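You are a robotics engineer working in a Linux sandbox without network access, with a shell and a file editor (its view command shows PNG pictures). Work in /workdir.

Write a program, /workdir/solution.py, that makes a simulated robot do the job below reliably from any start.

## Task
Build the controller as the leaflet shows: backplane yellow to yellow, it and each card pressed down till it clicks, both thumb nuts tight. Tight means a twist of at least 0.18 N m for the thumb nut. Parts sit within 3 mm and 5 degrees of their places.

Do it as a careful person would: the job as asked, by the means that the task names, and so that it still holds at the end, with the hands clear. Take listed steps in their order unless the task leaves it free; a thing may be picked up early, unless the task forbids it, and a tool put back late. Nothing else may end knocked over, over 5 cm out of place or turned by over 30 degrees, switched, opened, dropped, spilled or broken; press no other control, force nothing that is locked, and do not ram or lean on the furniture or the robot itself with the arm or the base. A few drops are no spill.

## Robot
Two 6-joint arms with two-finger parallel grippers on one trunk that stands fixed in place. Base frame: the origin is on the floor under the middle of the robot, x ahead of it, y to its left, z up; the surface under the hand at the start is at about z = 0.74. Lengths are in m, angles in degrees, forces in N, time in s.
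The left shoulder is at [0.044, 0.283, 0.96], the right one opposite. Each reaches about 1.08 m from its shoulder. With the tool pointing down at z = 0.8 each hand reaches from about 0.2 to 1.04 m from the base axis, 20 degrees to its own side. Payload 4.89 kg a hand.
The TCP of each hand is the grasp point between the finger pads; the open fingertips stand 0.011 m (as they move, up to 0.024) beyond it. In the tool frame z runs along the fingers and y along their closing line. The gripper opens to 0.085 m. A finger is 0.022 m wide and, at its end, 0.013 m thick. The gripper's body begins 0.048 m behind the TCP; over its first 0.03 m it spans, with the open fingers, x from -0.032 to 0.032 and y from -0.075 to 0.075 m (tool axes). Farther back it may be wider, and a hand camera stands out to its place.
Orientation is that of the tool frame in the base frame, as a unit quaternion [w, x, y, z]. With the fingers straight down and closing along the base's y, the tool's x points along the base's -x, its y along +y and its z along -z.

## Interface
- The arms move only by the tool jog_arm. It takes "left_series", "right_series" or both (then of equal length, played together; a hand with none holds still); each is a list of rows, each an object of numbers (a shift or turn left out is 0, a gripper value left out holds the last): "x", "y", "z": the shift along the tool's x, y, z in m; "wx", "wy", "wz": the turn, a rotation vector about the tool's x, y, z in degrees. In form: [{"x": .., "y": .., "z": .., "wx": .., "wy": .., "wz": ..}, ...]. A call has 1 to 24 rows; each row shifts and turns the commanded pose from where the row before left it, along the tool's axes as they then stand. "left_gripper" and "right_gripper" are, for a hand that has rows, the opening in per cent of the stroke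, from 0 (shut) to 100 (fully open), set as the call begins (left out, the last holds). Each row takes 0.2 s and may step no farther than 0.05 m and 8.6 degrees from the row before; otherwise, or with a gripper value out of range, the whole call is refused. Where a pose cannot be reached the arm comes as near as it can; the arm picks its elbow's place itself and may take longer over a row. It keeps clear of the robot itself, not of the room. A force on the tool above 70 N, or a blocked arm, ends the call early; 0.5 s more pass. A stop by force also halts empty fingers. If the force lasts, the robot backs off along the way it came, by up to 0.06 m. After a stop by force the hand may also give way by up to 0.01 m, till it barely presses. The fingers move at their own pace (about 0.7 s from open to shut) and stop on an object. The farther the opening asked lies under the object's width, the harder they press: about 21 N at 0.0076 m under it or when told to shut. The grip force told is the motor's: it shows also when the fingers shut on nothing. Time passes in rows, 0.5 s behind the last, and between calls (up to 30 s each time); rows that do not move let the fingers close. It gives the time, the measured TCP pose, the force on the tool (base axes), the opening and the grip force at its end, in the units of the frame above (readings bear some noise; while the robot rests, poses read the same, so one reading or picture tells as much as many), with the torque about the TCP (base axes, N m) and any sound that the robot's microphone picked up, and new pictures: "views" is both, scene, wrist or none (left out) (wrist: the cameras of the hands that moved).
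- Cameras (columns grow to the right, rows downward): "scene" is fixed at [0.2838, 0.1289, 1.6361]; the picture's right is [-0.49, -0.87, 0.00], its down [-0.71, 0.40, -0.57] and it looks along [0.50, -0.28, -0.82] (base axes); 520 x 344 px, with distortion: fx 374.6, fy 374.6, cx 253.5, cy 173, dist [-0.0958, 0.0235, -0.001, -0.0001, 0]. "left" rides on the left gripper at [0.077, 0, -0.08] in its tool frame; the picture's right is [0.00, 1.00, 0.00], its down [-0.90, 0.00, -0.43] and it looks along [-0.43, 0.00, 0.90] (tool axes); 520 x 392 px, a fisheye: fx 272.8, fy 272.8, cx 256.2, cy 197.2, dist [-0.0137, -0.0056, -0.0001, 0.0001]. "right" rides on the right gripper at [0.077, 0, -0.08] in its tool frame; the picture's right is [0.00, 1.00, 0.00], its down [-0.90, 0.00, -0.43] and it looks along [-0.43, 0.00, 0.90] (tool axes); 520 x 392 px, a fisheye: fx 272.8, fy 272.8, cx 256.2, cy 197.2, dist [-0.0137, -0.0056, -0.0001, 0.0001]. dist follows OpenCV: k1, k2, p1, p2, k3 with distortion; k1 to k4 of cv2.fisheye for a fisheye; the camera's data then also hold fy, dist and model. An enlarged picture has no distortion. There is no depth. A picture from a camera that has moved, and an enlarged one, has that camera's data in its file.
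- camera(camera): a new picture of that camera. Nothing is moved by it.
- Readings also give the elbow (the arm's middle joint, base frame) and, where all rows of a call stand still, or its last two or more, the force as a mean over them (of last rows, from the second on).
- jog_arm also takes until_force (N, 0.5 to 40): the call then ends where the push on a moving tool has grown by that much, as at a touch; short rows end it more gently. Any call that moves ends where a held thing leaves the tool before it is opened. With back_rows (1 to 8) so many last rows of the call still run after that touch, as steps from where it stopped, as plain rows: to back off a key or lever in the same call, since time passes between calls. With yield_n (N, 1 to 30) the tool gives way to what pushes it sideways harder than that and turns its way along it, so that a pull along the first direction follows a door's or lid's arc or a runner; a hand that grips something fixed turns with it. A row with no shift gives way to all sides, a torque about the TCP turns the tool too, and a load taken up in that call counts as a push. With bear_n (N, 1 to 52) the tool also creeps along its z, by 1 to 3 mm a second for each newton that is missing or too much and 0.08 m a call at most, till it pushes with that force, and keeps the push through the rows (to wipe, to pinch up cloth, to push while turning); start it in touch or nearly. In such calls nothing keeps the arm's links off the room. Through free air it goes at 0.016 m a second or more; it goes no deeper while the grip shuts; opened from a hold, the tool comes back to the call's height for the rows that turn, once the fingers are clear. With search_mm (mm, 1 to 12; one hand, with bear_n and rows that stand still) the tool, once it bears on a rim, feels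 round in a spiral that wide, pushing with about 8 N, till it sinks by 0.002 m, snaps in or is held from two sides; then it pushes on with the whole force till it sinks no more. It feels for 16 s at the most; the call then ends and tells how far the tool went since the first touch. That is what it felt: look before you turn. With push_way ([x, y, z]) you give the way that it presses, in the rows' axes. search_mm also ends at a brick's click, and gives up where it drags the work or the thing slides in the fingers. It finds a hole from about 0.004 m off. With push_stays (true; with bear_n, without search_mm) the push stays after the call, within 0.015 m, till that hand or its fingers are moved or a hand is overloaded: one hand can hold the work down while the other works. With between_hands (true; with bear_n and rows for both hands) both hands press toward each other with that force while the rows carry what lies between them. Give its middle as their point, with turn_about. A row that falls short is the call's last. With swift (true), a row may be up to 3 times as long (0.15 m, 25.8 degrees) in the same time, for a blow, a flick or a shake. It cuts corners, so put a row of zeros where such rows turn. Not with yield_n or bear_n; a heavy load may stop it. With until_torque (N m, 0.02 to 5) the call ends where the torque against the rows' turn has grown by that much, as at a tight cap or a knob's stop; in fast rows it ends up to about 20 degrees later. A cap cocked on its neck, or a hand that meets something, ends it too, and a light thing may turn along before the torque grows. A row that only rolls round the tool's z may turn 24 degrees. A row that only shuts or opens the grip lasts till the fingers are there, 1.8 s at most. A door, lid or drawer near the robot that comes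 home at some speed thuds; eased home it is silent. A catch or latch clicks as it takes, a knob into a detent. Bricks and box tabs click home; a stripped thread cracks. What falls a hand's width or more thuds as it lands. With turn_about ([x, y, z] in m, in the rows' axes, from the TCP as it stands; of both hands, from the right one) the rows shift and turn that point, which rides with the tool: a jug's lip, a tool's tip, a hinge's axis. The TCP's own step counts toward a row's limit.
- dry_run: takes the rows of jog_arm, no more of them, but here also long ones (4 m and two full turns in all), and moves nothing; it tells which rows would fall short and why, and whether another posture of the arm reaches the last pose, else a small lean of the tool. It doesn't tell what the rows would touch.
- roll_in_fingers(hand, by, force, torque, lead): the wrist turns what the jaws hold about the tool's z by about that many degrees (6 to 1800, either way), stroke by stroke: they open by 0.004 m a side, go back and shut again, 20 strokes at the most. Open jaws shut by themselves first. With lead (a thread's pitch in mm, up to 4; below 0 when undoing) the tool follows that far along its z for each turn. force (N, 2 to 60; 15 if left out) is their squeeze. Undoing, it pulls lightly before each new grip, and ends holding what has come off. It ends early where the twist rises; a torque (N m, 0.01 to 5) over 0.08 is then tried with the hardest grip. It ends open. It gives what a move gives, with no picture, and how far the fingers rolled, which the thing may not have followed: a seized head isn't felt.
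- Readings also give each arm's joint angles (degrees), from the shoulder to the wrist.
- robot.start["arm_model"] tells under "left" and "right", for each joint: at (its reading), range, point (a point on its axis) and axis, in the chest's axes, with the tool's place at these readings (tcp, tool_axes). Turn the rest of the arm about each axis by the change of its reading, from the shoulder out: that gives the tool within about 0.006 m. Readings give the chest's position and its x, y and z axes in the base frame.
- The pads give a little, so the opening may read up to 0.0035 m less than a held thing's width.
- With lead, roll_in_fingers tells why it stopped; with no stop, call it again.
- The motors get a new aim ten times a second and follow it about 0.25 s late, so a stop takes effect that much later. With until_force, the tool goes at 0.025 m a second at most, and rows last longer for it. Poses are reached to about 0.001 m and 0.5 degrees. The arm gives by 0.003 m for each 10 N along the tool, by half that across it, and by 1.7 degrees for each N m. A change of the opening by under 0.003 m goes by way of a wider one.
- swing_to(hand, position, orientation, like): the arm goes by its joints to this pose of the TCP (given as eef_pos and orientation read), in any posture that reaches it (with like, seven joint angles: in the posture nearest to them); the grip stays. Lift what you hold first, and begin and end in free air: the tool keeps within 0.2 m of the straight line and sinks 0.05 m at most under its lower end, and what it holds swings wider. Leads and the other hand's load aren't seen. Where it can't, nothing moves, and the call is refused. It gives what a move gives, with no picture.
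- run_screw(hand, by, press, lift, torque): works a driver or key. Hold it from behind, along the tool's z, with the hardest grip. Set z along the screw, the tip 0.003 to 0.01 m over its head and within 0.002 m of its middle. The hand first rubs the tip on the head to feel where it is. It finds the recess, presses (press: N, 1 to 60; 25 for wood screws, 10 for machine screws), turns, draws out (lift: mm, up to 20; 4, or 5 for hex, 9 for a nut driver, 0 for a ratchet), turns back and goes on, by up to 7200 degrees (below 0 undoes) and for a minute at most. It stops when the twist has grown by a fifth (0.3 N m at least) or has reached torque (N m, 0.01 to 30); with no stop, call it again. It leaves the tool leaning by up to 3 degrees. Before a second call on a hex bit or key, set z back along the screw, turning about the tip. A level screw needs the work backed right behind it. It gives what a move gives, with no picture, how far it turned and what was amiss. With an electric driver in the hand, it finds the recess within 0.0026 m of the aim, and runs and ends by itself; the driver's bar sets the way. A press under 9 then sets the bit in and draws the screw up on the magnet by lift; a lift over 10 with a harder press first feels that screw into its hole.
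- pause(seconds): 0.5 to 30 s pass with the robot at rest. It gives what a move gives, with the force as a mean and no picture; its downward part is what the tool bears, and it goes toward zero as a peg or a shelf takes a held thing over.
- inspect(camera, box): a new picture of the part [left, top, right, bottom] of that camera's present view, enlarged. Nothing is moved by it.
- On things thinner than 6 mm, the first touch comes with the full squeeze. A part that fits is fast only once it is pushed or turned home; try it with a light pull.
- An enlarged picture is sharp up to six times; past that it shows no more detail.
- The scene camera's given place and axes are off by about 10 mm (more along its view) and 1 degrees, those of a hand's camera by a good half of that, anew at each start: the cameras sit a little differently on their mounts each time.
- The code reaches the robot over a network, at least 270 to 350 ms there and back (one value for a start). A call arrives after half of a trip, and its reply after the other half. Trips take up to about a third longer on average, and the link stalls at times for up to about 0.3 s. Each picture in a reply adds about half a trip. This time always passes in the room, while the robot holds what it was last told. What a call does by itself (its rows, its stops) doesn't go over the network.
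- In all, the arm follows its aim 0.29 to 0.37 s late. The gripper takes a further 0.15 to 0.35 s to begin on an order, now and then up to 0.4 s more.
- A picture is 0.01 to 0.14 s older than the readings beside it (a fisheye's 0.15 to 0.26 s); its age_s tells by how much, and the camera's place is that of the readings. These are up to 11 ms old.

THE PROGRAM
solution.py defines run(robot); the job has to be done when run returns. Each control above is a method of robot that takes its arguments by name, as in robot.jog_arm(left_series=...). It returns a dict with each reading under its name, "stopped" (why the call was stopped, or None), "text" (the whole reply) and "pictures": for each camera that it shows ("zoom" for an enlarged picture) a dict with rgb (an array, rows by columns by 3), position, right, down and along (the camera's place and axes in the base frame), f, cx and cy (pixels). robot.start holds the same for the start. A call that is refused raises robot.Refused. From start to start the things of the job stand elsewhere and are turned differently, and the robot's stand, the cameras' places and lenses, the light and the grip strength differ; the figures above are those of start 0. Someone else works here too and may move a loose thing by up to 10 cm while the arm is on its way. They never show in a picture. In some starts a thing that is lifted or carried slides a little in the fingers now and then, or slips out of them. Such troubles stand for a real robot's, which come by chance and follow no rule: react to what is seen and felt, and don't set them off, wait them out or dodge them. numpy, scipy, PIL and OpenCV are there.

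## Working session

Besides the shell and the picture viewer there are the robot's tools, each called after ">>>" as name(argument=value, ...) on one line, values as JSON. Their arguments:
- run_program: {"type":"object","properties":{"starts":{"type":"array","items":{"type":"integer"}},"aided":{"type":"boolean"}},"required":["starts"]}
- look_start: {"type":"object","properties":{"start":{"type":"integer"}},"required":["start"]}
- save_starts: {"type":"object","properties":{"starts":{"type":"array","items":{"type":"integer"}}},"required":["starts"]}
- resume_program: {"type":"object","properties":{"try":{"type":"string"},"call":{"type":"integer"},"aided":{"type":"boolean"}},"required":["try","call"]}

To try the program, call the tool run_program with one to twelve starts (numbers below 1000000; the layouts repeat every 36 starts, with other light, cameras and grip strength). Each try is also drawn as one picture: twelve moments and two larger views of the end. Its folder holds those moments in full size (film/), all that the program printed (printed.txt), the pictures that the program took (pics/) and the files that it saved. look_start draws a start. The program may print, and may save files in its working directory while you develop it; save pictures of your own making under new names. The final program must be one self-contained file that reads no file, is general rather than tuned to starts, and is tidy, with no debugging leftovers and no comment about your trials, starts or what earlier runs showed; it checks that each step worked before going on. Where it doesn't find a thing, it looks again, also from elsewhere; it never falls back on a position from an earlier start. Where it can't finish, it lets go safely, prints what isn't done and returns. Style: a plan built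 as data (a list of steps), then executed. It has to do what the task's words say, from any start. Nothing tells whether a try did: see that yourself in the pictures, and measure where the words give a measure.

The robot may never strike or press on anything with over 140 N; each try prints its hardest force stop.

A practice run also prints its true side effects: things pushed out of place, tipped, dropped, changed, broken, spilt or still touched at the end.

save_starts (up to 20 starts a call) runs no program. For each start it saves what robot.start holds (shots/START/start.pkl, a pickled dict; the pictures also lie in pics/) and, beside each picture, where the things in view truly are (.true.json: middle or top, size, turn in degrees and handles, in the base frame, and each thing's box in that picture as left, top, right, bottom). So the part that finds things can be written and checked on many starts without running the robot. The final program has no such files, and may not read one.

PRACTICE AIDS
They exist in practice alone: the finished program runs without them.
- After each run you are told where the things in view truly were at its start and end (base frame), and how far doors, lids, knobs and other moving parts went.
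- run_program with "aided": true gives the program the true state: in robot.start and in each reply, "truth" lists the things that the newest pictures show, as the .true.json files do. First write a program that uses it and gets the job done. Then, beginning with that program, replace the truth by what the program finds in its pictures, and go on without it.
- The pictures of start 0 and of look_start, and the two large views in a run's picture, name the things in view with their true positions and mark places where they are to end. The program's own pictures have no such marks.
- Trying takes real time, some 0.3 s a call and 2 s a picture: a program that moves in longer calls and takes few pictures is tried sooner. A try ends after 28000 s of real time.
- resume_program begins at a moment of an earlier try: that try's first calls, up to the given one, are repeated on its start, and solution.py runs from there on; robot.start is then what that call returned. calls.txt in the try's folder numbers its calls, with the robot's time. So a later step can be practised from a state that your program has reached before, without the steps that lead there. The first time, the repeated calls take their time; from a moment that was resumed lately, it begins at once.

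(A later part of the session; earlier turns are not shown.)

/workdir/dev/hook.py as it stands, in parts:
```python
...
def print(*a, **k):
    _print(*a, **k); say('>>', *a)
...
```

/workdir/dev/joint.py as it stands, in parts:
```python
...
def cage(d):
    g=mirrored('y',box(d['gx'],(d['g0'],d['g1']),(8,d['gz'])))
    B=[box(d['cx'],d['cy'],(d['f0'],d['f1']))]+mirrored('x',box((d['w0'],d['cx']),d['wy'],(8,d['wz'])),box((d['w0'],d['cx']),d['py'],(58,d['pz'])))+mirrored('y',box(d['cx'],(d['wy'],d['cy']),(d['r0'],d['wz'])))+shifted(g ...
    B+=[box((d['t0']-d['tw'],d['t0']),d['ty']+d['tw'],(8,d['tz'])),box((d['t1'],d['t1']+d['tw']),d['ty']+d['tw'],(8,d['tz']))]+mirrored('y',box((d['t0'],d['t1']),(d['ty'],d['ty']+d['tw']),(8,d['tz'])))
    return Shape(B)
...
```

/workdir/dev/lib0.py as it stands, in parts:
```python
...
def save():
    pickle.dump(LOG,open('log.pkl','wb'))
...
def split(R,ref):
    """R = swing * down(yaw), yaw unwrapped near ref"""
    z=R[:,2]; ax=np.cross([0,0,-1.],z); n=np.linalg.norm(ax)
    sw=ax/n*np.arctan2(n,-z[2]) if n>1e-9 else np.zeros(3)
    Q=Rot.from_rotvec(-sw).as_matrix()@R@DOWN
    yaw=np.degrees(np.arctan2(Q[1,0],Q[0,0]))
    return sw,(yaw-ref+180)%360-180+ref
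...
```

>>> run_program(starts=[271,280,281,282,283,284,285,286,287,288,289,290], aided=false)

```text
start 271: the program ran to its end; ended at 1655 s after 716 calls; force stops 0; side effects: none; picture: runs/041_start271/film.png
truly, at the start (base frame, m): card cage middle [0.836, -0.055, 0.799], turned -93.0 degrees; fan cassette middle [0.96, -0.355, 0.792], turned -90.0 degrees; air filter middle [0.96, -0.305, 0.792], turned -90.0 degrees; retaining bar middle [0.956, -0.021, 0.745], turned -94.0 degrees; backplane middle [0.815, -0.34, 0.746], turned -106.0 degrees; red plug-in card middle [0.84, 0.179, 0.788], turned -90.0 degrees; blue plug-in card middle [0.84, 0.284, 0.788], turned -90.0 degrees; white plug-in card middle [0.84, 0.114, 0.788], turned -90.0 degrees; green plug-in card middle [0.84, 0.25, 0.788], turned -90.0 degrees; green plug-in card middle [0.84, 0.148, 0.788], turned -90.0 degrees; yellow plug-in card middle [0.84, 0.214, 0.788], turned -90.0 degrees; thumb nut middle [0.754, 0.203, 0.747], turned 145.0 degrees; thumb nut middle [0.944, 0.311, 0.747], turned -34.0 degrees
truly, at the end (base frame, m): card cage middle [0.798, -0.055, 0.799], turned -93.0 degrees; fan cassette middle [0.794, -0.133, 0.795], turned -93.0 degrees; air filter middle [0.792, -0.159, 0.795], turned -93.0 degrees; retaining bar middle [0.798, -0.054, 0.847], turned -93.0 degrees; backplane middle [0.799, -0.027, 0.757], turned -93.0 degrees; red plug-in card middle [0.803, 0.04, 0.799], turned -93.0 degrees; blue plug-in card middle [0.802, 0.015, 0.799], turned -93.0 degrees; white plug-in card middle [0.8, -0.013, 0.799], turned -93.0 degrees; green plug-in card middle [0.799, -0.041, 0.799], turned -93.0 degrees; green plug-in card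 middle [0.797, -0.069, 0.799], turned -93.0 degrees; yellow plug-in card middle [0.795, -0.099, 0.799], turned -93.0 degrees; thumb nut middle [0.805, 0.069, 0.859], turned -74.0 degrees; thumb nut middle [0.731, 0.15, 0.747], turned -33.0 degrees
Trouble: the thumb nut lay elsewhere.
Trouble: the thumb nut lay elsewhere.
Trouble: the thumb nut lay elsewhere.
Trouble: the thumb nut lay elsewhere.
Trouble: the thumb nut lay elsewhere.
Trouble: the thumb nut lay elsewhere.
Trouble: the thumb nut lay elsewhere.
Trouble: the thumb nut lay elsewhere.
Trouble: the thumb nut lay elsewhere.
Trouble: the thumb nut lay elsewhere.
Trouble: the thumb nut lay elsewhere.
Trouble: the thumb nut lay elsewhere.
Trouble: the thumb nut lay elsewhere.
Trouble: the thumb nut lay elsewhere.
Trouble: the thumb nut lay elsewhere.
Trouble: the thumb nut lay elsewhere.
Stopped: too much went wrong.
Not done: thumb nut

start 280: the program ran to its end; ended at 1117 s after 363 calls; force stops 0; side effects: none; picture: runs/041_start280/film.png
truly, at the start (base frame, m): card cage middle [0.743, -0.115, 0.799], turned -96.0 degrees; fan cassette middle [0.86, -0.405, 0.792], turned -90.0 degrees; air filter middle [0.86, -0.355, 0.792], turned -90.0 degrees; retaining bar middle [0.655, -0.415, 0.745], turned 83.0 degrees; backplane middle [0.89, -0.529, 0.746], turned -152.0 degrees; red plug-in card middle [0.74, 0.129, 0.788], turned -90.0 degrees; blue plug-in card middle [0.74, 0.234, 0.788], turned -90.0 degrees; white plug-in card middle [0.74, 0.064, 0.788], turned -90.0 degrees; green plug-in card middle [0.74, 0.2, 0.788], turned -90.0 degrees; green plug-in card middle [0.74, 0.098, 0.788], turned -90.0 degrees; yellow plug-in card middle [0.74, 0.164, 0.788],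 turned -90.0 degrees; thumb nut middle [0.87, -0.26, 0.747], turned -78.0 degrees; thumb nut middle [0.615, -0.021, 0.747], turned 143.0 degrees
truly, at the end (base frame, m): card cage middle [0.743, -0.115, 0.799], turned -96.0 degrees; fan cassette middle [0.734, -0.193, 0.795], turned -96.0 degrees; air filter middle [0.732, -0.219, 0.795], turned -96.0 degrees; retaining bar middle [0.742, -0.116, 0.847], turned -96.0 degrees; backplane middle [0.746, -0.087, 0.757], turned -96.0 degrees; red plug-in card middle [0.753, -0.021, 0.799], turned -96.0 degrees; blue plug-in card middle [0.75, -0.046, 0.799], turned -96.0 degrees; white plug-in card middle [0.747, -0.074, 0.799], turned -96.0 degrees; green plug-in card middle [0.741, -0.129, 0.799], turned -96.0 degrees; green plug-in card middle [0.744, -0.101, 0.799], turned -96.0 degrees; yellow plug-in card middle [0.738, -0.159, 0.799], turned -96.0 degrees; thumb nut middle [0.729, -0.239, 0.859], turned 79.0 degrees; thumb nut middle [0.756, 0.008, 0.859], turned -76.0 degrees
The controller is built.

start 281: the program ran to its end; ended at 1323 s after 414 calls; force stops 0; side effects: none; picture: runs/041_start281/film.png
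truly, at the start (base frame, m): card cage middle [0.727, -0.176, 0.799], turned -80.0 degrees; fan cassette middle [0.86, -0.455, 0.792], turned -90.0 degrees; air filter middle [0.86, -0.405, 0.792], turned -90.0 degrees; retaining bar middle [0.893, -0.22, 0.745], turned -73.0 degrees; backplane middle [0.693, -0.464, 0.746], turned -86.0 degrees; red plug-in card middle [0.74, 0.079, 0.788], turned -90.0 degrees; blue plug-in card middle [0.74, 0.184, 0.788], turned -90.0 degrees; white plug-in card middle [0.74, 0.014, 0.788], turned -90.0 degrees; green plug-in card middle [0.74, 0.15, 0.788], turned -90.0 degrees; green plug-in card middle [0.74, 0.048, 0.788], turned -90.0 degrees; yellow plug-in card middle [0.74, 0.114, 0.788], turned -90.0 degrees; thumb nut middle [0.869, 0.118, 0.747], turned 147.0 degrees; thumb nut middle [0.758, 0.306, 0.747], turned -89.0 degrees
truly, at the end (base frame, m): card cage middle [0.726, -0.176, 0.799], turned -80.0 degrees; fan cassette middle [0.739, -0.253, 0.795], turned -80.0 degrees; air filter middle [0.744, -0.278, 0.795], turned -80.0 degrees; retaining bar middle [0.726, -0.175, 0.847], turned -80.0 degrees; backplane middle [0.721, -0.148, 0.757], turned -80.0 degrees; red plug-in card middle [0.71, -0.082, 0.799], turned -80.0 degrees; blue plug-in card middle [0.714, -0.107, 0.799], turned -80.0 degrees; white plug-in card middle [0.719, -0.135, 0.799], turned -80.0 degrees; green plug-in card middle [0.729, -0.19, 0.799], turned -80.0 degrees; green plug-in card middle [0.724, -0.162, 0.799], turned -80.0 degrees; yellow plug-in card middle [0.734, -0.22, 0.799], turned -80.0 degrees; thumb nut middle [0.748, -0.298, 0.859], turned -105.0 degrees; thumb nut middle [0.705, -0.054, 0.859], turned 47.0 degrees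; short blue capsule middle [0.734, 0.8, 0.825], turned 180.0 degrees
Trouble: the part slipped out of the fingers.
The controller is built.

start 282: the program ran to its end; ended at 1791 s after 504 calls; force stops 0; side effects: none; picture: runs/041_start282/film.png
truly, at the start (base frame, m): card cage middle [0.888, -0.207, 0.799], turned -99.0 degrees; fan cassette middle [0.96, -0.505, 0.792], turned -90.0 degrees; air filter middle [0.96, -0.455, 0.792], turned -90.0 degrees; retaining bar middle [1.051, -0.22, 0.745], turned 97.0 degrees; backplane middle [0.804, -0.496, 0.746], turned -89.0 degrees; red plug-in card middle [0.84, 0.029, 0.788], turned -90.0 degrees; blue plug-in card middle [0.84, 0.134, 0.788], turned -90.0 degrees; white plug-in card middle [0.84, -0.036, 0.788], turned -90.0 degrees; green plug-in card middle [0.84, 0.1, 0.788], turned -90.0 degrees; green plug-in card middle [0.84, -0.002, 0.788], turned -90.0 degrees; yellow plug-in card middle [0.84, 0.064, 0.788], turned -90.0 degrees; thumb nut middle [1.053, 0.053, 0.747], turned 26.0 degrees; thumb nut middle [0.759, -0.171, 0.747], turned 112.0 degrees
truly, at the end (base frame, m): card cage middle [0.789, -0.207, 0.799], turned -99.0 degrees; fan cassette middle [0.778, -0.284, 0.795], turned -98.0 degrees; air filter middle [0.774, -0.31, 0.795], turned -99.0 degrees; retaining bar middle [0.788, -0.207, 0.847], turned 81.0 degrees; backplane middle [0.793, -0.179, 0.757], turned -98.0 degrees; red plug-in card middle [0.803, -0.113, 0.799], turned -99.0 degrees; blue plug-in card middle [0.799, -0.138, 0.799], turned -99.0 degrees; white plug-in card middle [0.795, -0.165, 0.799], turned -99.0 degrees; green plug-in card middle [0.787, -0.221, 0.799],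 turned -98.0 degrees; green plug-in card middle [0.791, -0.193, 0.799], turned -99.0 degrees; yellow plug-in card middle [0.783, -0.251, 0.799], turned -99.0 degrees; thumb nut middle [0.771, -0.329, 0.859], turned 150.0 degrees; thumb nut middle [0.807, -0.084, 0.859], turned -65.0 degrees
Trouble: the thumb nut needs another grip.
Trouble: the part slipped out of the fingers.
The controller is built.

start 283: the program ran to its end; ended at 1334 s after 459 calls; force stops 0; side effects: none; picture: runs/041_start283/film.png
truly, at the start (base frame, m): card cage middle [0.788, -0.278, 0.799], turned 88.0 degrees; fan cassette middle [0.91, -0.505, 0.792], turned -90.0 degrees; air filter middle [0.91, -0.455, 0.792], turned -90.0 degrees; retaining bar middle [0.964, -0.209, 0.745], turned 98.0 degrees; backplane middle [0.749, -0.606, 0.746], turned -109.0 degrees; red plug-in card middle [0.79, 0.029, 0.788], turned -90.0 degrees; blue plug-in card middle [0.79, 0.134, 0.788], turned -90.0 degrees; white plug-in card middle [0.79, -0.036, 0.788], turned -90.0 degrees; green plug-in card middle [0.79, 0.1, 0.788], turned -90.0 degrees; green plug-in card middle [0.79, -0.002, 0.788], turned -90.0 degrees; yellow plug-in card middle [0.79, 0.064, 0.788], turned -90.0 degrees; thumb nut middle [0.898, -0.188, 0.747], turned 155.0 degrees; thumb nut middle [0.69, 0.041, 0.747], turned -115.0 degrees
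truly, at the end (base frame, m): card cage middle [0.788, -0.278, 0.799], turned 88.0 degrees; fan cassette middle [0.792, -0.2, 0.795], turned 87.0 degrees; air filter middle [0.793, -0.174, 0.795], turned 88.0 degrees; retaining bar middle [0.789, -0.278, 0.847], turned 88.0 degrees; backplane middle [0.787, -0.306, 0.757], turned 88.0 degrees; red plug-in card middle [0.784, -0.373, 0.799], turned 88.0 degrees; blue plug-in card middle [0.786, -0.348, 0.799], turned 88.0 degrees; white plug-in card middle [0.787, -0.32, 0.799], turned 88.0 degrees; green plug-in card middle [0.788, -0.292, 0.799], turned 88.0 degrees; green plug-in card middle [0.789, -0.264, 0.799], turned 88.0 degrees; yellow plug-in card middle [0.79, -0.234, 0.799], turned 88.0 degrees; thumb nut middle [0.794, -0.154, 0.859], turned 34.0 degrees; thumb nut middle [0.783, -0.402, 0.859], turned 6.0 degrees; short blue capsule middle [0.784, 0.75, 0.825], turned -180.0 degrees
The controller is built.

start 284: the program ran to its end; ended at 1423 s after 450 calls; force stops 0; side effects: none; picture: runs/041_start284/film.png
truly, at the start (base frame, m): card cage middle [0.815, -0.285, 0.799], turned 84.0 degrees; fan cassette middle [0.91, -0.555, 0.792], turned -90.0 degrees; air filter middle [0.91, -0.505, 0.792], turned -90.0 degrees; retaining bar middle [0.963, -0.18, 0.745], turned 97.0 degrees; backplane middle [0.742, -0.584, 0.746], turned -115.0 degrees; red plug-in card middle [0.79, -0.021, 0.788], turned -90.0 degrees; blue plug-in card middle [0.79, 0.084, 0.788], turned -90.0 degrees; white plug-in card middle [0.79, -0.086, 0.788], turned -90.0 degrees; green plug-in card middle [0.79, 0.05, 0.788], turned -90.0 degrees; green plug-in card middle [0.79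, -0.052, 0.788], turned -90.0 degrees; yellow plug-in card middle [0.79, 0.014, 0.788], turned -90.0 degrees; thumb nut middle [0.897, 0.083, 0.747], turned 35.0 degrees; thumb nut middle [0.889, -0.097, 0.747], turned 46.0 degrees
truly, at the end (base frame, m): card cage middle [0.815, -0.285, 0.799], turned 83.0 degrees; fan cassette middle [0.823, -0.207, 0.795], turned 83.0 degrees; air filter middle [0.826, -0.181, 0.795], turned 83.0 degrees; retaining bar middle [0.814, -0.286, 0.847], turned -97.0 degrees; backplane middle [0.811, -0.313, 0.757], turned 84.0 degrees; red plug-in card middle [0.804, -0.379, 0.799], turned 83.0 degrees; blue plug-in card middle [0.807, -0.355, 0.799], turned 83.0 degrees; white plug-in card middle [0.81, -0.327, 0.799], turned 83.0 degrees; green plug-in card middle [0.813, -0.299, 0.799], turned 84.0 degrees; green plug-in card middle [0.816, -0.271, 0.799], turned 83.0 degrees; yellow plug-in card middle [0.82, -0.241, 0.799], turned 83.0 degrees; thumb nut middle [0.8, -0.408, 0.859], turned -139.0 degrees; thumb nut middle [0.829, -0.162, 0.859], turned -14.0 degrees; short blue capsule middle [0.784, 0.7, 0.825], turned -180.0 degrees
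The controller is built.

start 285: the program ran to its end; ended at 1253 s after 432 calls; force stops 0; side effects: none; picture: runs/041_start285/film.png
truly, at the start (base frame, m): card cage middle [0.804, -0.167, 0.799], turned -85.0 degrees; fan cassette middle [0.91, -0.405, 0.792], turned -90.0 degrees; air filter middle [0.91, -0.355, 0.792], turned -90.0 degrees; retaining bar middle [0.936, -0.148, 0.745], turned -97.0 degrees; backplane middle [0.756, -0.479, 0.746], turned -6.0 degrees; red plug-in card middle [0.79, 0.129, 0.788], turned -90.0 degrees; blue plug-in card middle [0.79, 0.234, 0.788], turned -90.0 degrees; white plug-in card middle [0.79, 0.064, 0.788], turned -90.0 degrees; green plug-in card middle [0.79, 0.2, 0.788], turned -90.0 degrees; green plug-in card middle [0.79, 0.098, 0.788], turned -90.0 degrees; yellow plug-in card middle [0.79, 0.164, 0.788], turned -90.0 degrees; thumb nut middle [0.705, 0.016, 0.747], turned -101.0 degrees; thumb nut middle [1.011, -0.003, 0.747], turned 176.0 degrees
truly, at the end (base frame, m): card cage middle [0.804, -0.167, 0.799], turned -85.0 degrees; fan cassette middle [0.811, -0.244, 0.795], turned -85.0 degrees; air filter middle [0.813, -0.271, 0.795], turned -85.0 degrees; retaining bar middle [0.803, -0.167, 0.847], turned -85.0 degrees; backplane middle [0.801, -0.139, 0.757], turned -85.0 degrees; red plug-in card middle [0.795, -0.072, 0.799], turned -85.0 degrees; blue plug-in card middle [0.797, -0.097, 0.799], turned -85.0 degrees; white plug-in card middle [0.8, -0.125, 0.799], turned -85.0 degrees; green plug-in card middle [0.802, -0.153, 0.799], turned -85.0 degrees; green plug-in card middle [0.805, -0.181, 0.799], turned -85.0 degrees; yellow plug-in card middle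 [0.808, -0.211, 0.799], turned -85.0 degrees; thumb nut middle [0.792, -0.043, 0.859], turned 64.0 degrees; thumb nut middle [0.815, -0.29, 0.859], turned -36.0 degrees
The controller is built.

start 286: the program ran to its end; ended at 1335 s after 467 calls; force stops 0; side effects: none; picture: runs/041_start286/film.png
truly, at the start (base frame, m): card cage middle [0.868, -0.298, 0.799], turned -96.0 degrees; fan cassette middle [0.96, -0.555, 0.792], turned -90.0 degrees; air filter middle [0.96, -0.505, 0.792], turned -90.0 degrees; retaining bar middle [1.015, -0.224, 0.745], turned -93.0 degrees; backplane middle [0.798, -0.561, 0.746], turned -109.0 degrees; red plug-in card middle [0.84, -0.021, 0.788], turned -90.0 degrees; blue plug-in card middle [0.84, 0.084, 0.788], turned -90.0 degrees; white plug-in card middle [0.84, -0.086, 0.788], turned -90.0 degrees; green plug-in card middle [0.84, 0.05, 0.788], turned -90.0 degrees; green plug-in card middle [0.84, -0.052, 0.788], turned -90.0 degrees; yellow plug-in card middle [0.84, 0.014, 0.788], turned -90.0 degrees; thumb nut middle [0.95, 0.035, 0.747], turned -64.0 degrees; thumb nut middle [0.732, -0.17, 0.747], turned 113.0 degrees
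truly, at the end (base frame, m): card cage middle [0.848, -0.3, 0.799], turned -95.0 degrees; fan cassette middle [0.84, -0.378, 0.795], turned -95.0 degrees; air filter middle [0.837, -0.403, 0.795], turned -95.0 degrees; retaining bar middle [0.847, -0.3, 0.847], turned 85.0 degrees; backplane middle [0.85, -0.272, 0.757], turned -95.0 degrees; red plug-in card middle [0.857, -0.205, 0.799], turned -95.0 degrees; blue plug-in card middle [0.854, -0.23, 0.799], turned -95.0 degrees; white plug-in card middle [0.852, -0.258, 0.799], turned -95.0 degrees; green plug-in card middle [0.849, -0.286, 0.799], turned -95.0 degrees; green plug-in card middle [0.846, -0.314, 0.799], turned -95.0 degrees; yellow plug-in card middle [0.844, -0.344, 0.799], turned -95.0 degrees; thumb nut middle [0.86, -0.176, 0.859], turned -149.0 degrees; thumb nut middle [0.836, -0.423, 0.859], turned -108.0 degrees; short blue capsule middle [0.834, 0.7, 0.825], turned -180.0 degrees
Trouble: the retaining bar lay elsewhere.
The controller is built.

start 287: the program ran to its end; ended at 1281 s after 427 calls; force stops 0; side effects: none; picture: runs/041_start287/film.png
truly, at the start (base frame, m): card cage middle [0.799, -0.206, 0.799], turned -173.0 degrees; fan cassette middle [0.91, -0.455, 0.792], turned -90.0 degrees; air filter middle [0.91, -0.405, 0.792], turned -90.0 degrees; retaining bar middle [0.996, -0.199, 0.745], turned 93.0 degrees; backplane middle [0.739, -0.465, 0.746], turned 153.0 degrees; red plug-in card middle [0.79, 0.079, 0.788], turned -90.0 degrees; blue plug-in card middle [0.79, 0.184, 0.788], turned -90.0 degrees; white plug-in card middle [0.79, 0.014, 0.788], turned -90.0 degrees; green plug-in card middle [0.79, 0.15, 0.788], turned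 -90.0 degrees; green plug-in card middle [0.79, 0.048, 0.788], turned -90.0 degrees; yellow plug-in card middle [0.79, 0.114, 0.788], turned -90.0 degrees; thumb nut middle [0.731, -0.093, 0.747], turned -72.0 degrees; thumb nut middle [0.907, 0.253, 0.747], turned -16.0 degrees
truly, at the end (base frame, m): card cage middle [0.797, -0.279, 0.799], turned -173.0 degrees; fan cassette middle [0.72, -0.288, 0.795], turned -173.0 degrees; air filter middle [0.694, -0.292, 0.795], turned -173.0 degrees; retaining bar middle [0.796, -0.278, 0.847], turned 7.0 degrees; backplane middle [0.825, -0.276, 0.757], turned -173.0 degrees; red plug-in card middle [0.892, -0.268, 0.799], turned -173.0 degrees; blue plug-in card middle [0.867, -0.271, 0.799], turned -173.0 degrees; white plug-in card middle [0.839, -0.274, 0.799], turned -173.0 degrees; green plug-in card middle [0.784, -0.281, 0.799], turned -173.0 degrees; green plug-in card middle [0.811, -0.278, 0.799], turned -173.0 degrees; yellow plug-in card middle [0.753, -0.285, 0.799], turned -173.0 degrees; thumb nut middle [0.921, -0.264, 0.859], turned 70.0 degrees; thumb nut middle [0.674, -0.294, 0.859], turned 124.0 degrees
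Trouble: the thumb nut lay elsewhere.
The controller is built.

start 288: the program ran to its end; ended at 1373 s after 475 calls; force stops 0; side effects: none; picture: runs/041_start288/film.png
truly, at the start (base frame, m): card cage middle [0.712, -0.15, 0.799], turned 119.0 degrees; fan cassette middle [0.86, -0.405, 0.792], turned -90.0 degrees; air filter middle [0.86, -0.355, 0.792], turned -90.0 degrees; retaining bar middle [0.885, -0.136, 0.745], turned 103.0 degrees; backplane middle [0.705, -0.486, 0.746], turned -53.0 degrees; red plug-in card middle [0.74, 0.129, 0.788], turned -90.0 degrees; blue plug-in card middle [0.74, 0.234, 0.788], turned -90.0 degrees; white plug-in card middle [0.74, 0.064, 0.788], turned -90.0 degrees; green plug-in card middle [0.74, 0.2, 0.788], turned -90.0 degrees; green plug-in card middle [0.74, 0.098, 0.788], turned -90.0 degrees; yellow plug-in card middle [0.74, 0.164, 0.788], turned -90.0 degrees; thumb nut middle [0.907, 0.066, 0.747], turned 131.0 degrees; thumb nut middle [0.994, 0.095, 0.747], turned -70.0 degrees
truly, at the end (base frame, m): card cage middle [0.712, -0.151, 0.799], turned 119.0 degrees; fan cassette middle [0.674, -0.083, 0.795], turned 119.0 degrees; air filter middle [0.662, -0.06, 0.795], turned 119.0 degrees; retaining bar middle [0.712, -0.151, 0.847], turned 119.0 degrees; backplane middle [0.725, -0.175, 0.757], turned 119.0 degrees; red plug-in card middle [0.758, -0.234, 0.799], turned 119.0 degrees; blue plug-in card middle [0.746, -0.212, 0.799], turned 119.0 degrees; white plug-in card middle [0.732, -0.188, 0.799], turned 119.0 degrees; green plug-in card middle [0.705, -0.139, 0.799], turned 119.0 degrees; green plug-in card middle [0.719, -0.163, 0.799], turned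 119.0 degrees; yellow plug-in card middle [0.69, -0.112, 0.799], turned 119.0 degrees; thumb nut middle [0.772, -0.259, 0.859], turned -27.0 degrees; thumb nut middle [0.652, -0.042, 0.859], turned 63.0 degrees
The controller is built.

start 289: the program ran to its end; ended at 1270 s after 412 calls; force stops 0; side effects: none; picture: runs/041_start289/film.png
truly, at the start (base frame, m): card cage middle [0.762, -0.164, 0.799], turned -80.0 degrees; fan cassette middle [0.91, -0.405, 0.792], turned -90.0 degrees; air filter middle [0.91, -0.355, 0.792], turned -90.0 degrees; retaining bar middle [0.935, -0.029, 0.745], turned -87.0 degrees; backplane middle [0.797, -0.515, 0.746], turned 153.0 degrees; red plug-in card middle [0.79, 0.129, 0.788], turned -90.0 degrees; blue plug-in card middle [0.79, 0.234, 0.788], turned -90.0 degrees; white plug-in card middle [0.79, 0.064, 0.788], turned -90.0 degrees; green plug-in card middle [0.79, 0.2, 0.788], turned -90.0 degrees; green plug-in card middle [0.79, 0.098, 0.788], turned -90.0 degrees; yellow plug-in card middle [0.79, 0.164, 0.788], turned -90.0 degrees; thumb nut middle [1.009, 0.116, 0.747], turned 30.0 degrees; thumb nut middle [0.947, 0.183, 0.747], turned -48.0 degrees
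truly, at the end (base frame, m): card cage middle [0.762, -0.164, 0.799], turned -80.0 degrees; fan cassette middle [0.775, -0.242, 0.795], turned -80.0 degrees; air filter middle [0.78, -0.267, 0.795], turned -80.0 degrees; retaining bar middle [0.762, -0.164, 0.847], turned 100.0 degrees; backplane middle [0.757, -0.137, 0.757], turned -80.0 degrees; red plug-in card middle [0.746, -0.071, 0.799], turned -80.0 degrees; blue plug-in card middle [0.75, -0.096, 0.799], turned -80.0 degrees; white plug-in card middle [0.755, -0.123, 0.799], turned -80.0 degrees; green plug-in card middle [0.765, -0.178, 0.799], turned -80.0 degrees; green plug-in card middle [0.76, -0.151, 0.799], turned -80.0 degrees; yellow plug-in card middle [0.77, -0.208, 0.799], turned -80.0 degrees; thumb nut middle [0.784, -0.287, 0.859], turned 150.0 degrees; thumb nut middle [0.741, -0.042, 0.859], turned 81.0 degrees
The controller is built.

start 290: the program ran to its end; ended at 1499 s after 521 calls; force stops 0; side effects: none; picture: runs/041_start290/film.png
truly, at the start (base frame, m): card cage middle [0.923, -0.123, 0.799], turned 163.0 degrees; fan cassette middle [0.96, -0.355, 0.792], turned -90.0 degrees; air filter middle [0.96, -0.305, 0.792], turned -90.0 degrees; retaining bar middle [0.729, -0.056, 0.745], turned 91.0 degrees; backplane middle [0.85, -0.498, 0.746], turned -86.0 degrees; red plug-in card middle [0.84, 0.179, 0.788], turned -90.0 degrees; blue plug-in card middle [0.84, 0.284, 0.788], turned -90.0 degrees; white plug-in card middle [0.84, 0.114, 0.788], turned -90.0 degrees; green plug-in card middle [0.84, 0.25, 0.788], turned -90.0 degrees; green plug-in card middle [0.84, 0.148, 0.788], turned -90.0 degrees; yellow plug-in card middle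 [0.84, 0.214, 0.788], turned -90.0 degrees; thumb nut middle [0.944, 0.054, 0.747], turned -31.0 degrees; thumb nut middle [0.753, 0.265, 0.747], turned 88.0 degrees
truly, at the end (base frame, m): card cage middle [0.818, -0.228, 0.799], turned -136.0 degrees; fan cassette middle [0.762, -0.282, 0.795], turned -136.0 degrees; air filter middle [0.742, -0.3, 0.795], turned -136.0 degrees; retaining bar middle [0.817, -0.228, 0.847], turned -136.0 degrees; backplane middle [0.838, -0.208, 0.757], turned -136.0 degrees; red plug-in card middle [0.886, -0.162, 0.799], turned -136.0 degrees; blue plug-in card middle [0.868, -0.179, 0.799], turned -136.0 degrees; white plug-in card middle [0.848, -0.199, 0.799], turned -136.0 degrees; green plug-in card middle [0.808, -0.238, 0.799], turned -136.0 degrees; green plug-in card middle [0.828, -0.218, 0.799], turned -136.0 degrees; yellow plug-in card middle [0.786, -0.259, 0.799], turned -136.0 degrees; thumb nut middle [0.728, -0.314, 0.859], turned 106.0 degrees; thumb nut middle [0.907, -0.142, 0.859], turned -132.0 degrees
Trouble: the cage lay elsewhere.
Trouble: the cage lay elsewhere.
The controller is built.
```

```bash
cd /workdir; cat > /tmp/chk.py <<'E'
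import numpy as np
# cage(x,y,yaw), fan, filter, bar, backplane, red, blue, white, g, g, yellow, nut, nut  (true end poses, mm)
D={280:[(743,-115,-96),(734,-193),(732,-219),(742,-116),(746,-87),(753,-21),(750,-46),(747,-74),(741,-129),(744,-101),(738,-159),(729,-239),(756,8)],
281:[(726,-176,-80),(739,-253),(744,-278),(726,-175),(721,-148),(710,-82),(714,-107),(719,-135),(729,-190),(724,-162),(734,-220),(748,-298),(705,-54)],
282:[(789,-207,-99),(778,-284),(774,-310),(788,-207),(793,-179),(803,-113),(799,-138),(795,-165),(787,-221),(791,-193),(783,-251),(771,-329),(807,-84)],
283:[(788,-278,88),(792,-200),(793,-174),(789,-278),(787,-306),(784,-373),(786,-348),(787,-320),(788,-292),(789,-264),(790,-234),(794,-154),(783,-402)],
284:[(815,-285,83),(823,-207),(826,-181),(814,-286),(811,-313),(804,-379),(807,-355),(810,-327),(813,-299),(816,-271),(820,-241),(800,-408),(829,-162)],
285:[(804,-167,-85),(811,-244),(813,-271),(803,-167),(801,-139),(795,-72),(797,-97),(800,-125),(802,-153),(805,-181),(808,-211),(792,-43),(815,-290)],
286:[(848,-300,-95),(840,-378),(837,-403),(847,-300),(850,-272),(857,-205),(854,-230),(852,-258),(849,-286),(846,-314),(844,-344),(860,-176),(836,-423)],
287:[(797,-279,-173),(720,-288),(694,-292),(796,-278),(825,-276),(892,-268),(867,-271),(839,-274),(784,-281),(811,-278),(753,-285),(921,-264),(674,-294)],
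288:[(712,-151,119),(674,-83),(662,-60),(712,-151),(725,-175),(758,-234),(746,-212),(732,-188),(705,-139),(719,-163),(690,-112),(772,-259),(652,-42)],
289:[(762,-164,-80),(775,-242),(780,-267),(762,-164),(757,-137),(746,-71),(750,-96),(755,-123),(765,-178),(760,-151),(770,-208),(784,-287),(741,-42)],
290:[(818,-228,-136),(762,-282),(742,-300),(817,-228),(838,-208),(886,-162),(868,-179),(848,-199),(808,-238),(828,-218),(786,-259),(728,-314),(907,-142)]}
for k,v in D.items():
    x,y,a=v[0];a=np.radians(a);R=np.array([[np.cos(a),np.sin(a)],[-np.sin(a),np.cos(a)]])
    P=(np.array(v[1:])-(x,y))@R.T
    print(k,np.round(P[:,0]).astype(int),'max across',abs(P[:,1]).max().round(1))
E
python /tmp/chk.py; for d in runs/041_*; do echo $d $(grep -c roll_in $d/calls.txt) $(tail -1 $d/printed.txt); done; ls runs/041_start271/pics | tail -40 | grep png | tr '\n' ' '; grep -n roll_in runs/041_start271/calls.txt; head -3 runs/041_start280/calls.txt
```

```text
280 [  79  105    1  -28  -95  -69  -41   14  -14   44  125 -124] max across 1.0
281 [  78  104   -1  -28  -95  -70  -42   14  -14   45  124 -124] max across 0.6
282 [  78  104    0  -28  -95  -70  -42   14  -14   44  123 -124] max across 1.5
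283 [  78  104    0  -28  -95  -70  -42  -14   14   44  124 -124] max across 1.7
284 [  78  105   -1  -28  -95  -70  -42  -14   14   44 -124  124] max across 1.8
285 [  77  104    0  -28  -95  -70  -42  -14   14   44 -125  123] max across 1.1
286 [  78  104    0  -28  -95  -70  -42  -14   14   44 -125  124] max across 2.0
287 [  78  104    1  -28  -96  -70  -42   13  -14   44 -125  124] max across 1.1
288 [  78  104    0  -27  -95  -70  -42   14  -14   45 -124  124] max across 0.4
289 [  79  105    0  -27  -94  -69  -42   14  -13   45  125 -124] max across 0.7
290 [  78  105    1  -28  -95  -70  -42   14  -14   45  124 -124] max across 1.0
runs/041_start271 2 Not done: thumb nut
runs/041_start280 5 The controller is built.
runs/041_start281 6 The controller is built.
runs/041_start282 10 The controller is built.
runs/041_start283 5 The controller is built.
runs/041_start284 6 The controller is built.
runs/041_start285 6 The controller is built.
runs/041_start286 6 The controller is built.
runs/041_start287 4 The controller is built.
runs/041_start288 6 The controller is built.
runs/041_start289 5 The controller is built.
runs/041_start290 4 The controller is built.
735_right.png 737_right.png 739_zoom.png 741_right.png 743_right.png 745_zoom.png 747_right.png 749_right.png 751_zoom.png 753_right.png 755_right.png 758_zoom.png 760_right.png 762_right.png 764_zoom.png 766_right.png 768_right.png 770_zoom.png 772_right.png 774_right.png 613:613 1384.8 s roll_in_fingers
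614:614 1458.2 s roll_in_fingers
1 2.9 s jog_arm
2 3.2 s inspect
3 5.6 s jog_arm
```

View /workdir/runs/041_start271/film.png

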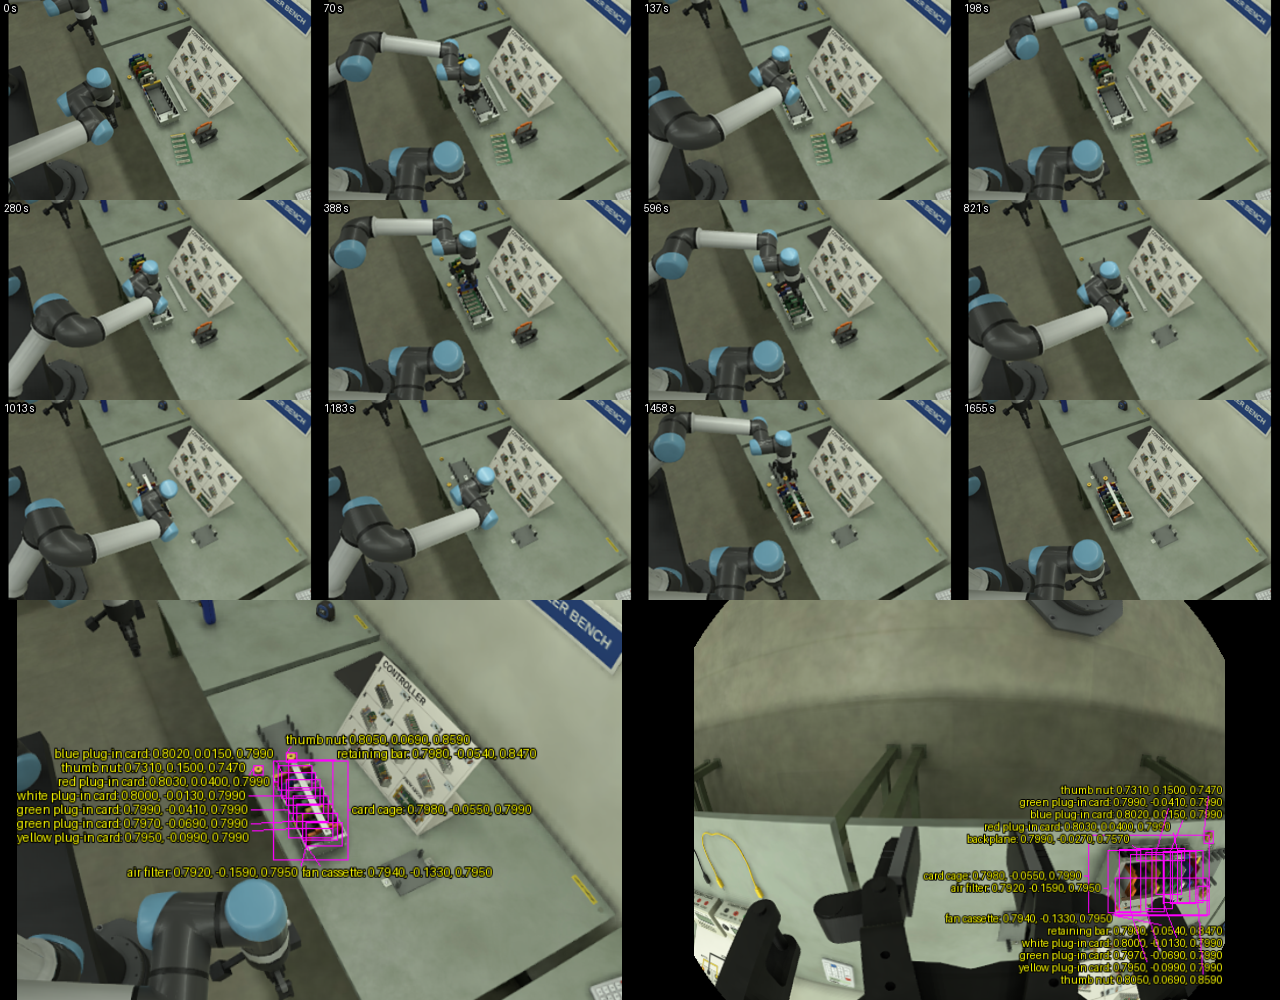

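View /workdir/runs/041_start290/film.png

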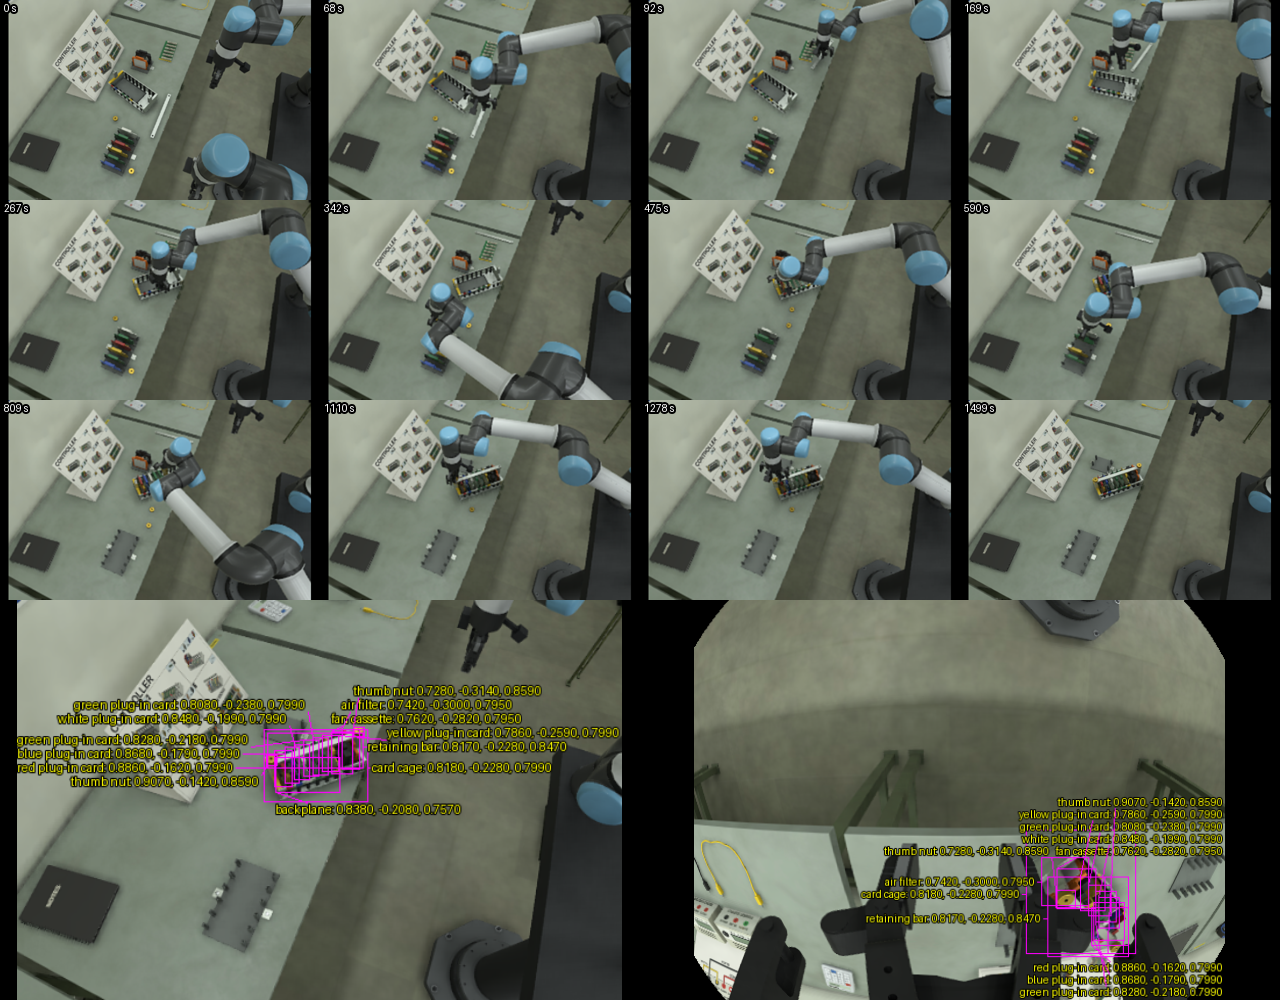

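```bash
cd /workdir; python -c "
from PIL import Image, ImageDraw
import glob
fs=sorted(glob.glob('runs/041_start271/pics/*.png'),key=lambda f:int(f.split('/')[-1].split('_')[0]))[-12:]
im=Image.new('RGB',(390*4,294*3))
for i,f in enumerate(fs):
    p=Image.open(f).convert('RGB').resize((390,294)); ImageDraw.Draw(p).text((4,4),f.split('/')[-1],fill=(255,0,0)); im.paste(p,(390*(i%4),294*(i//4)))
im.save('/tmp/m271b.png')"
```

```text
(no output)
```

View /tmp/m271b.png

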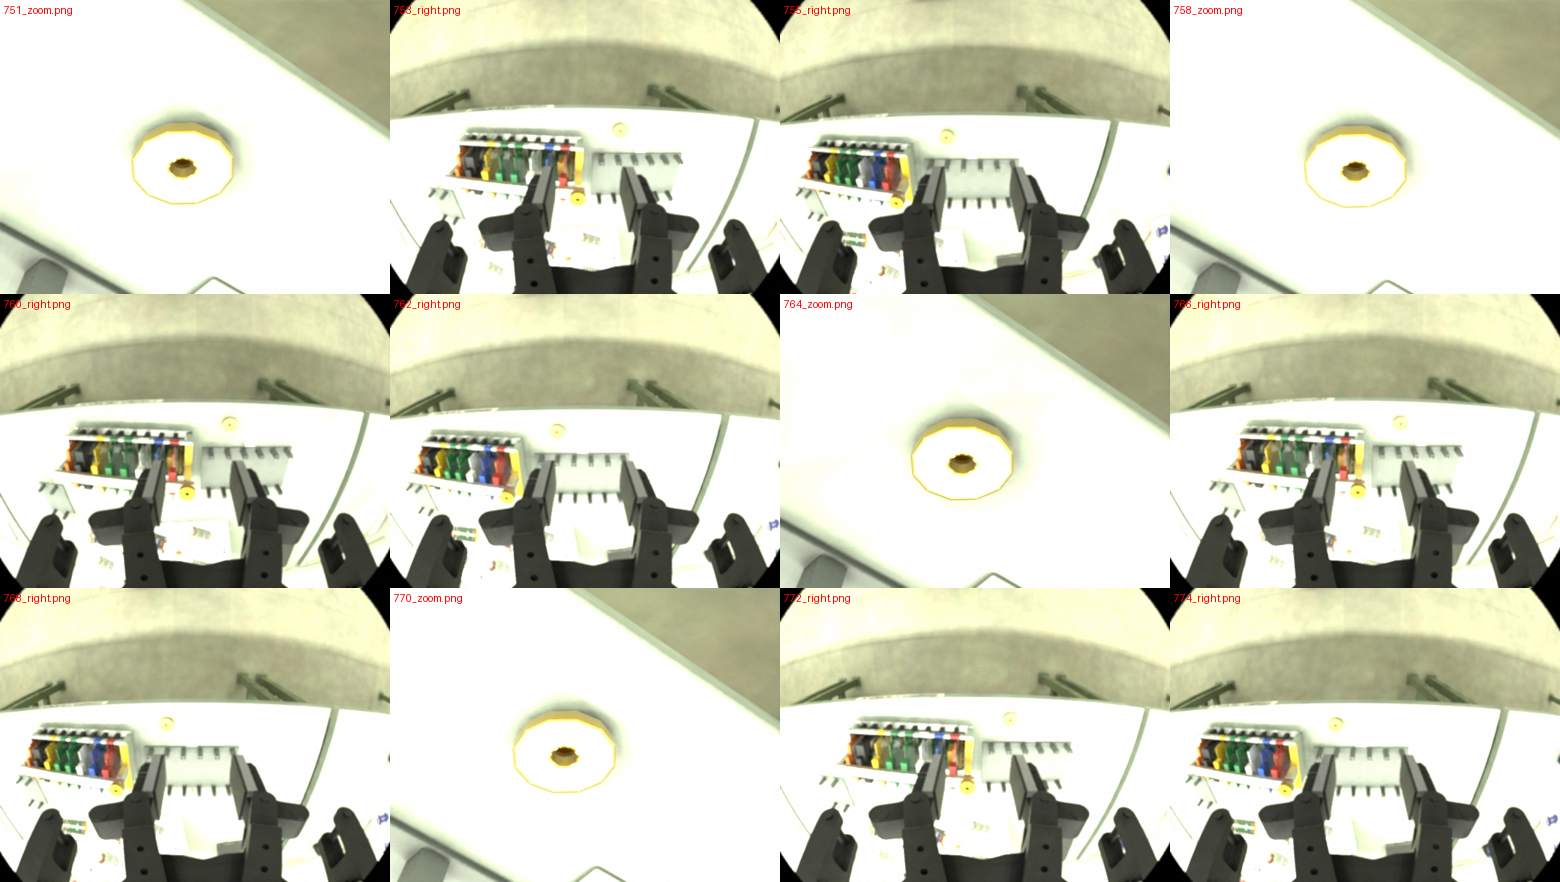

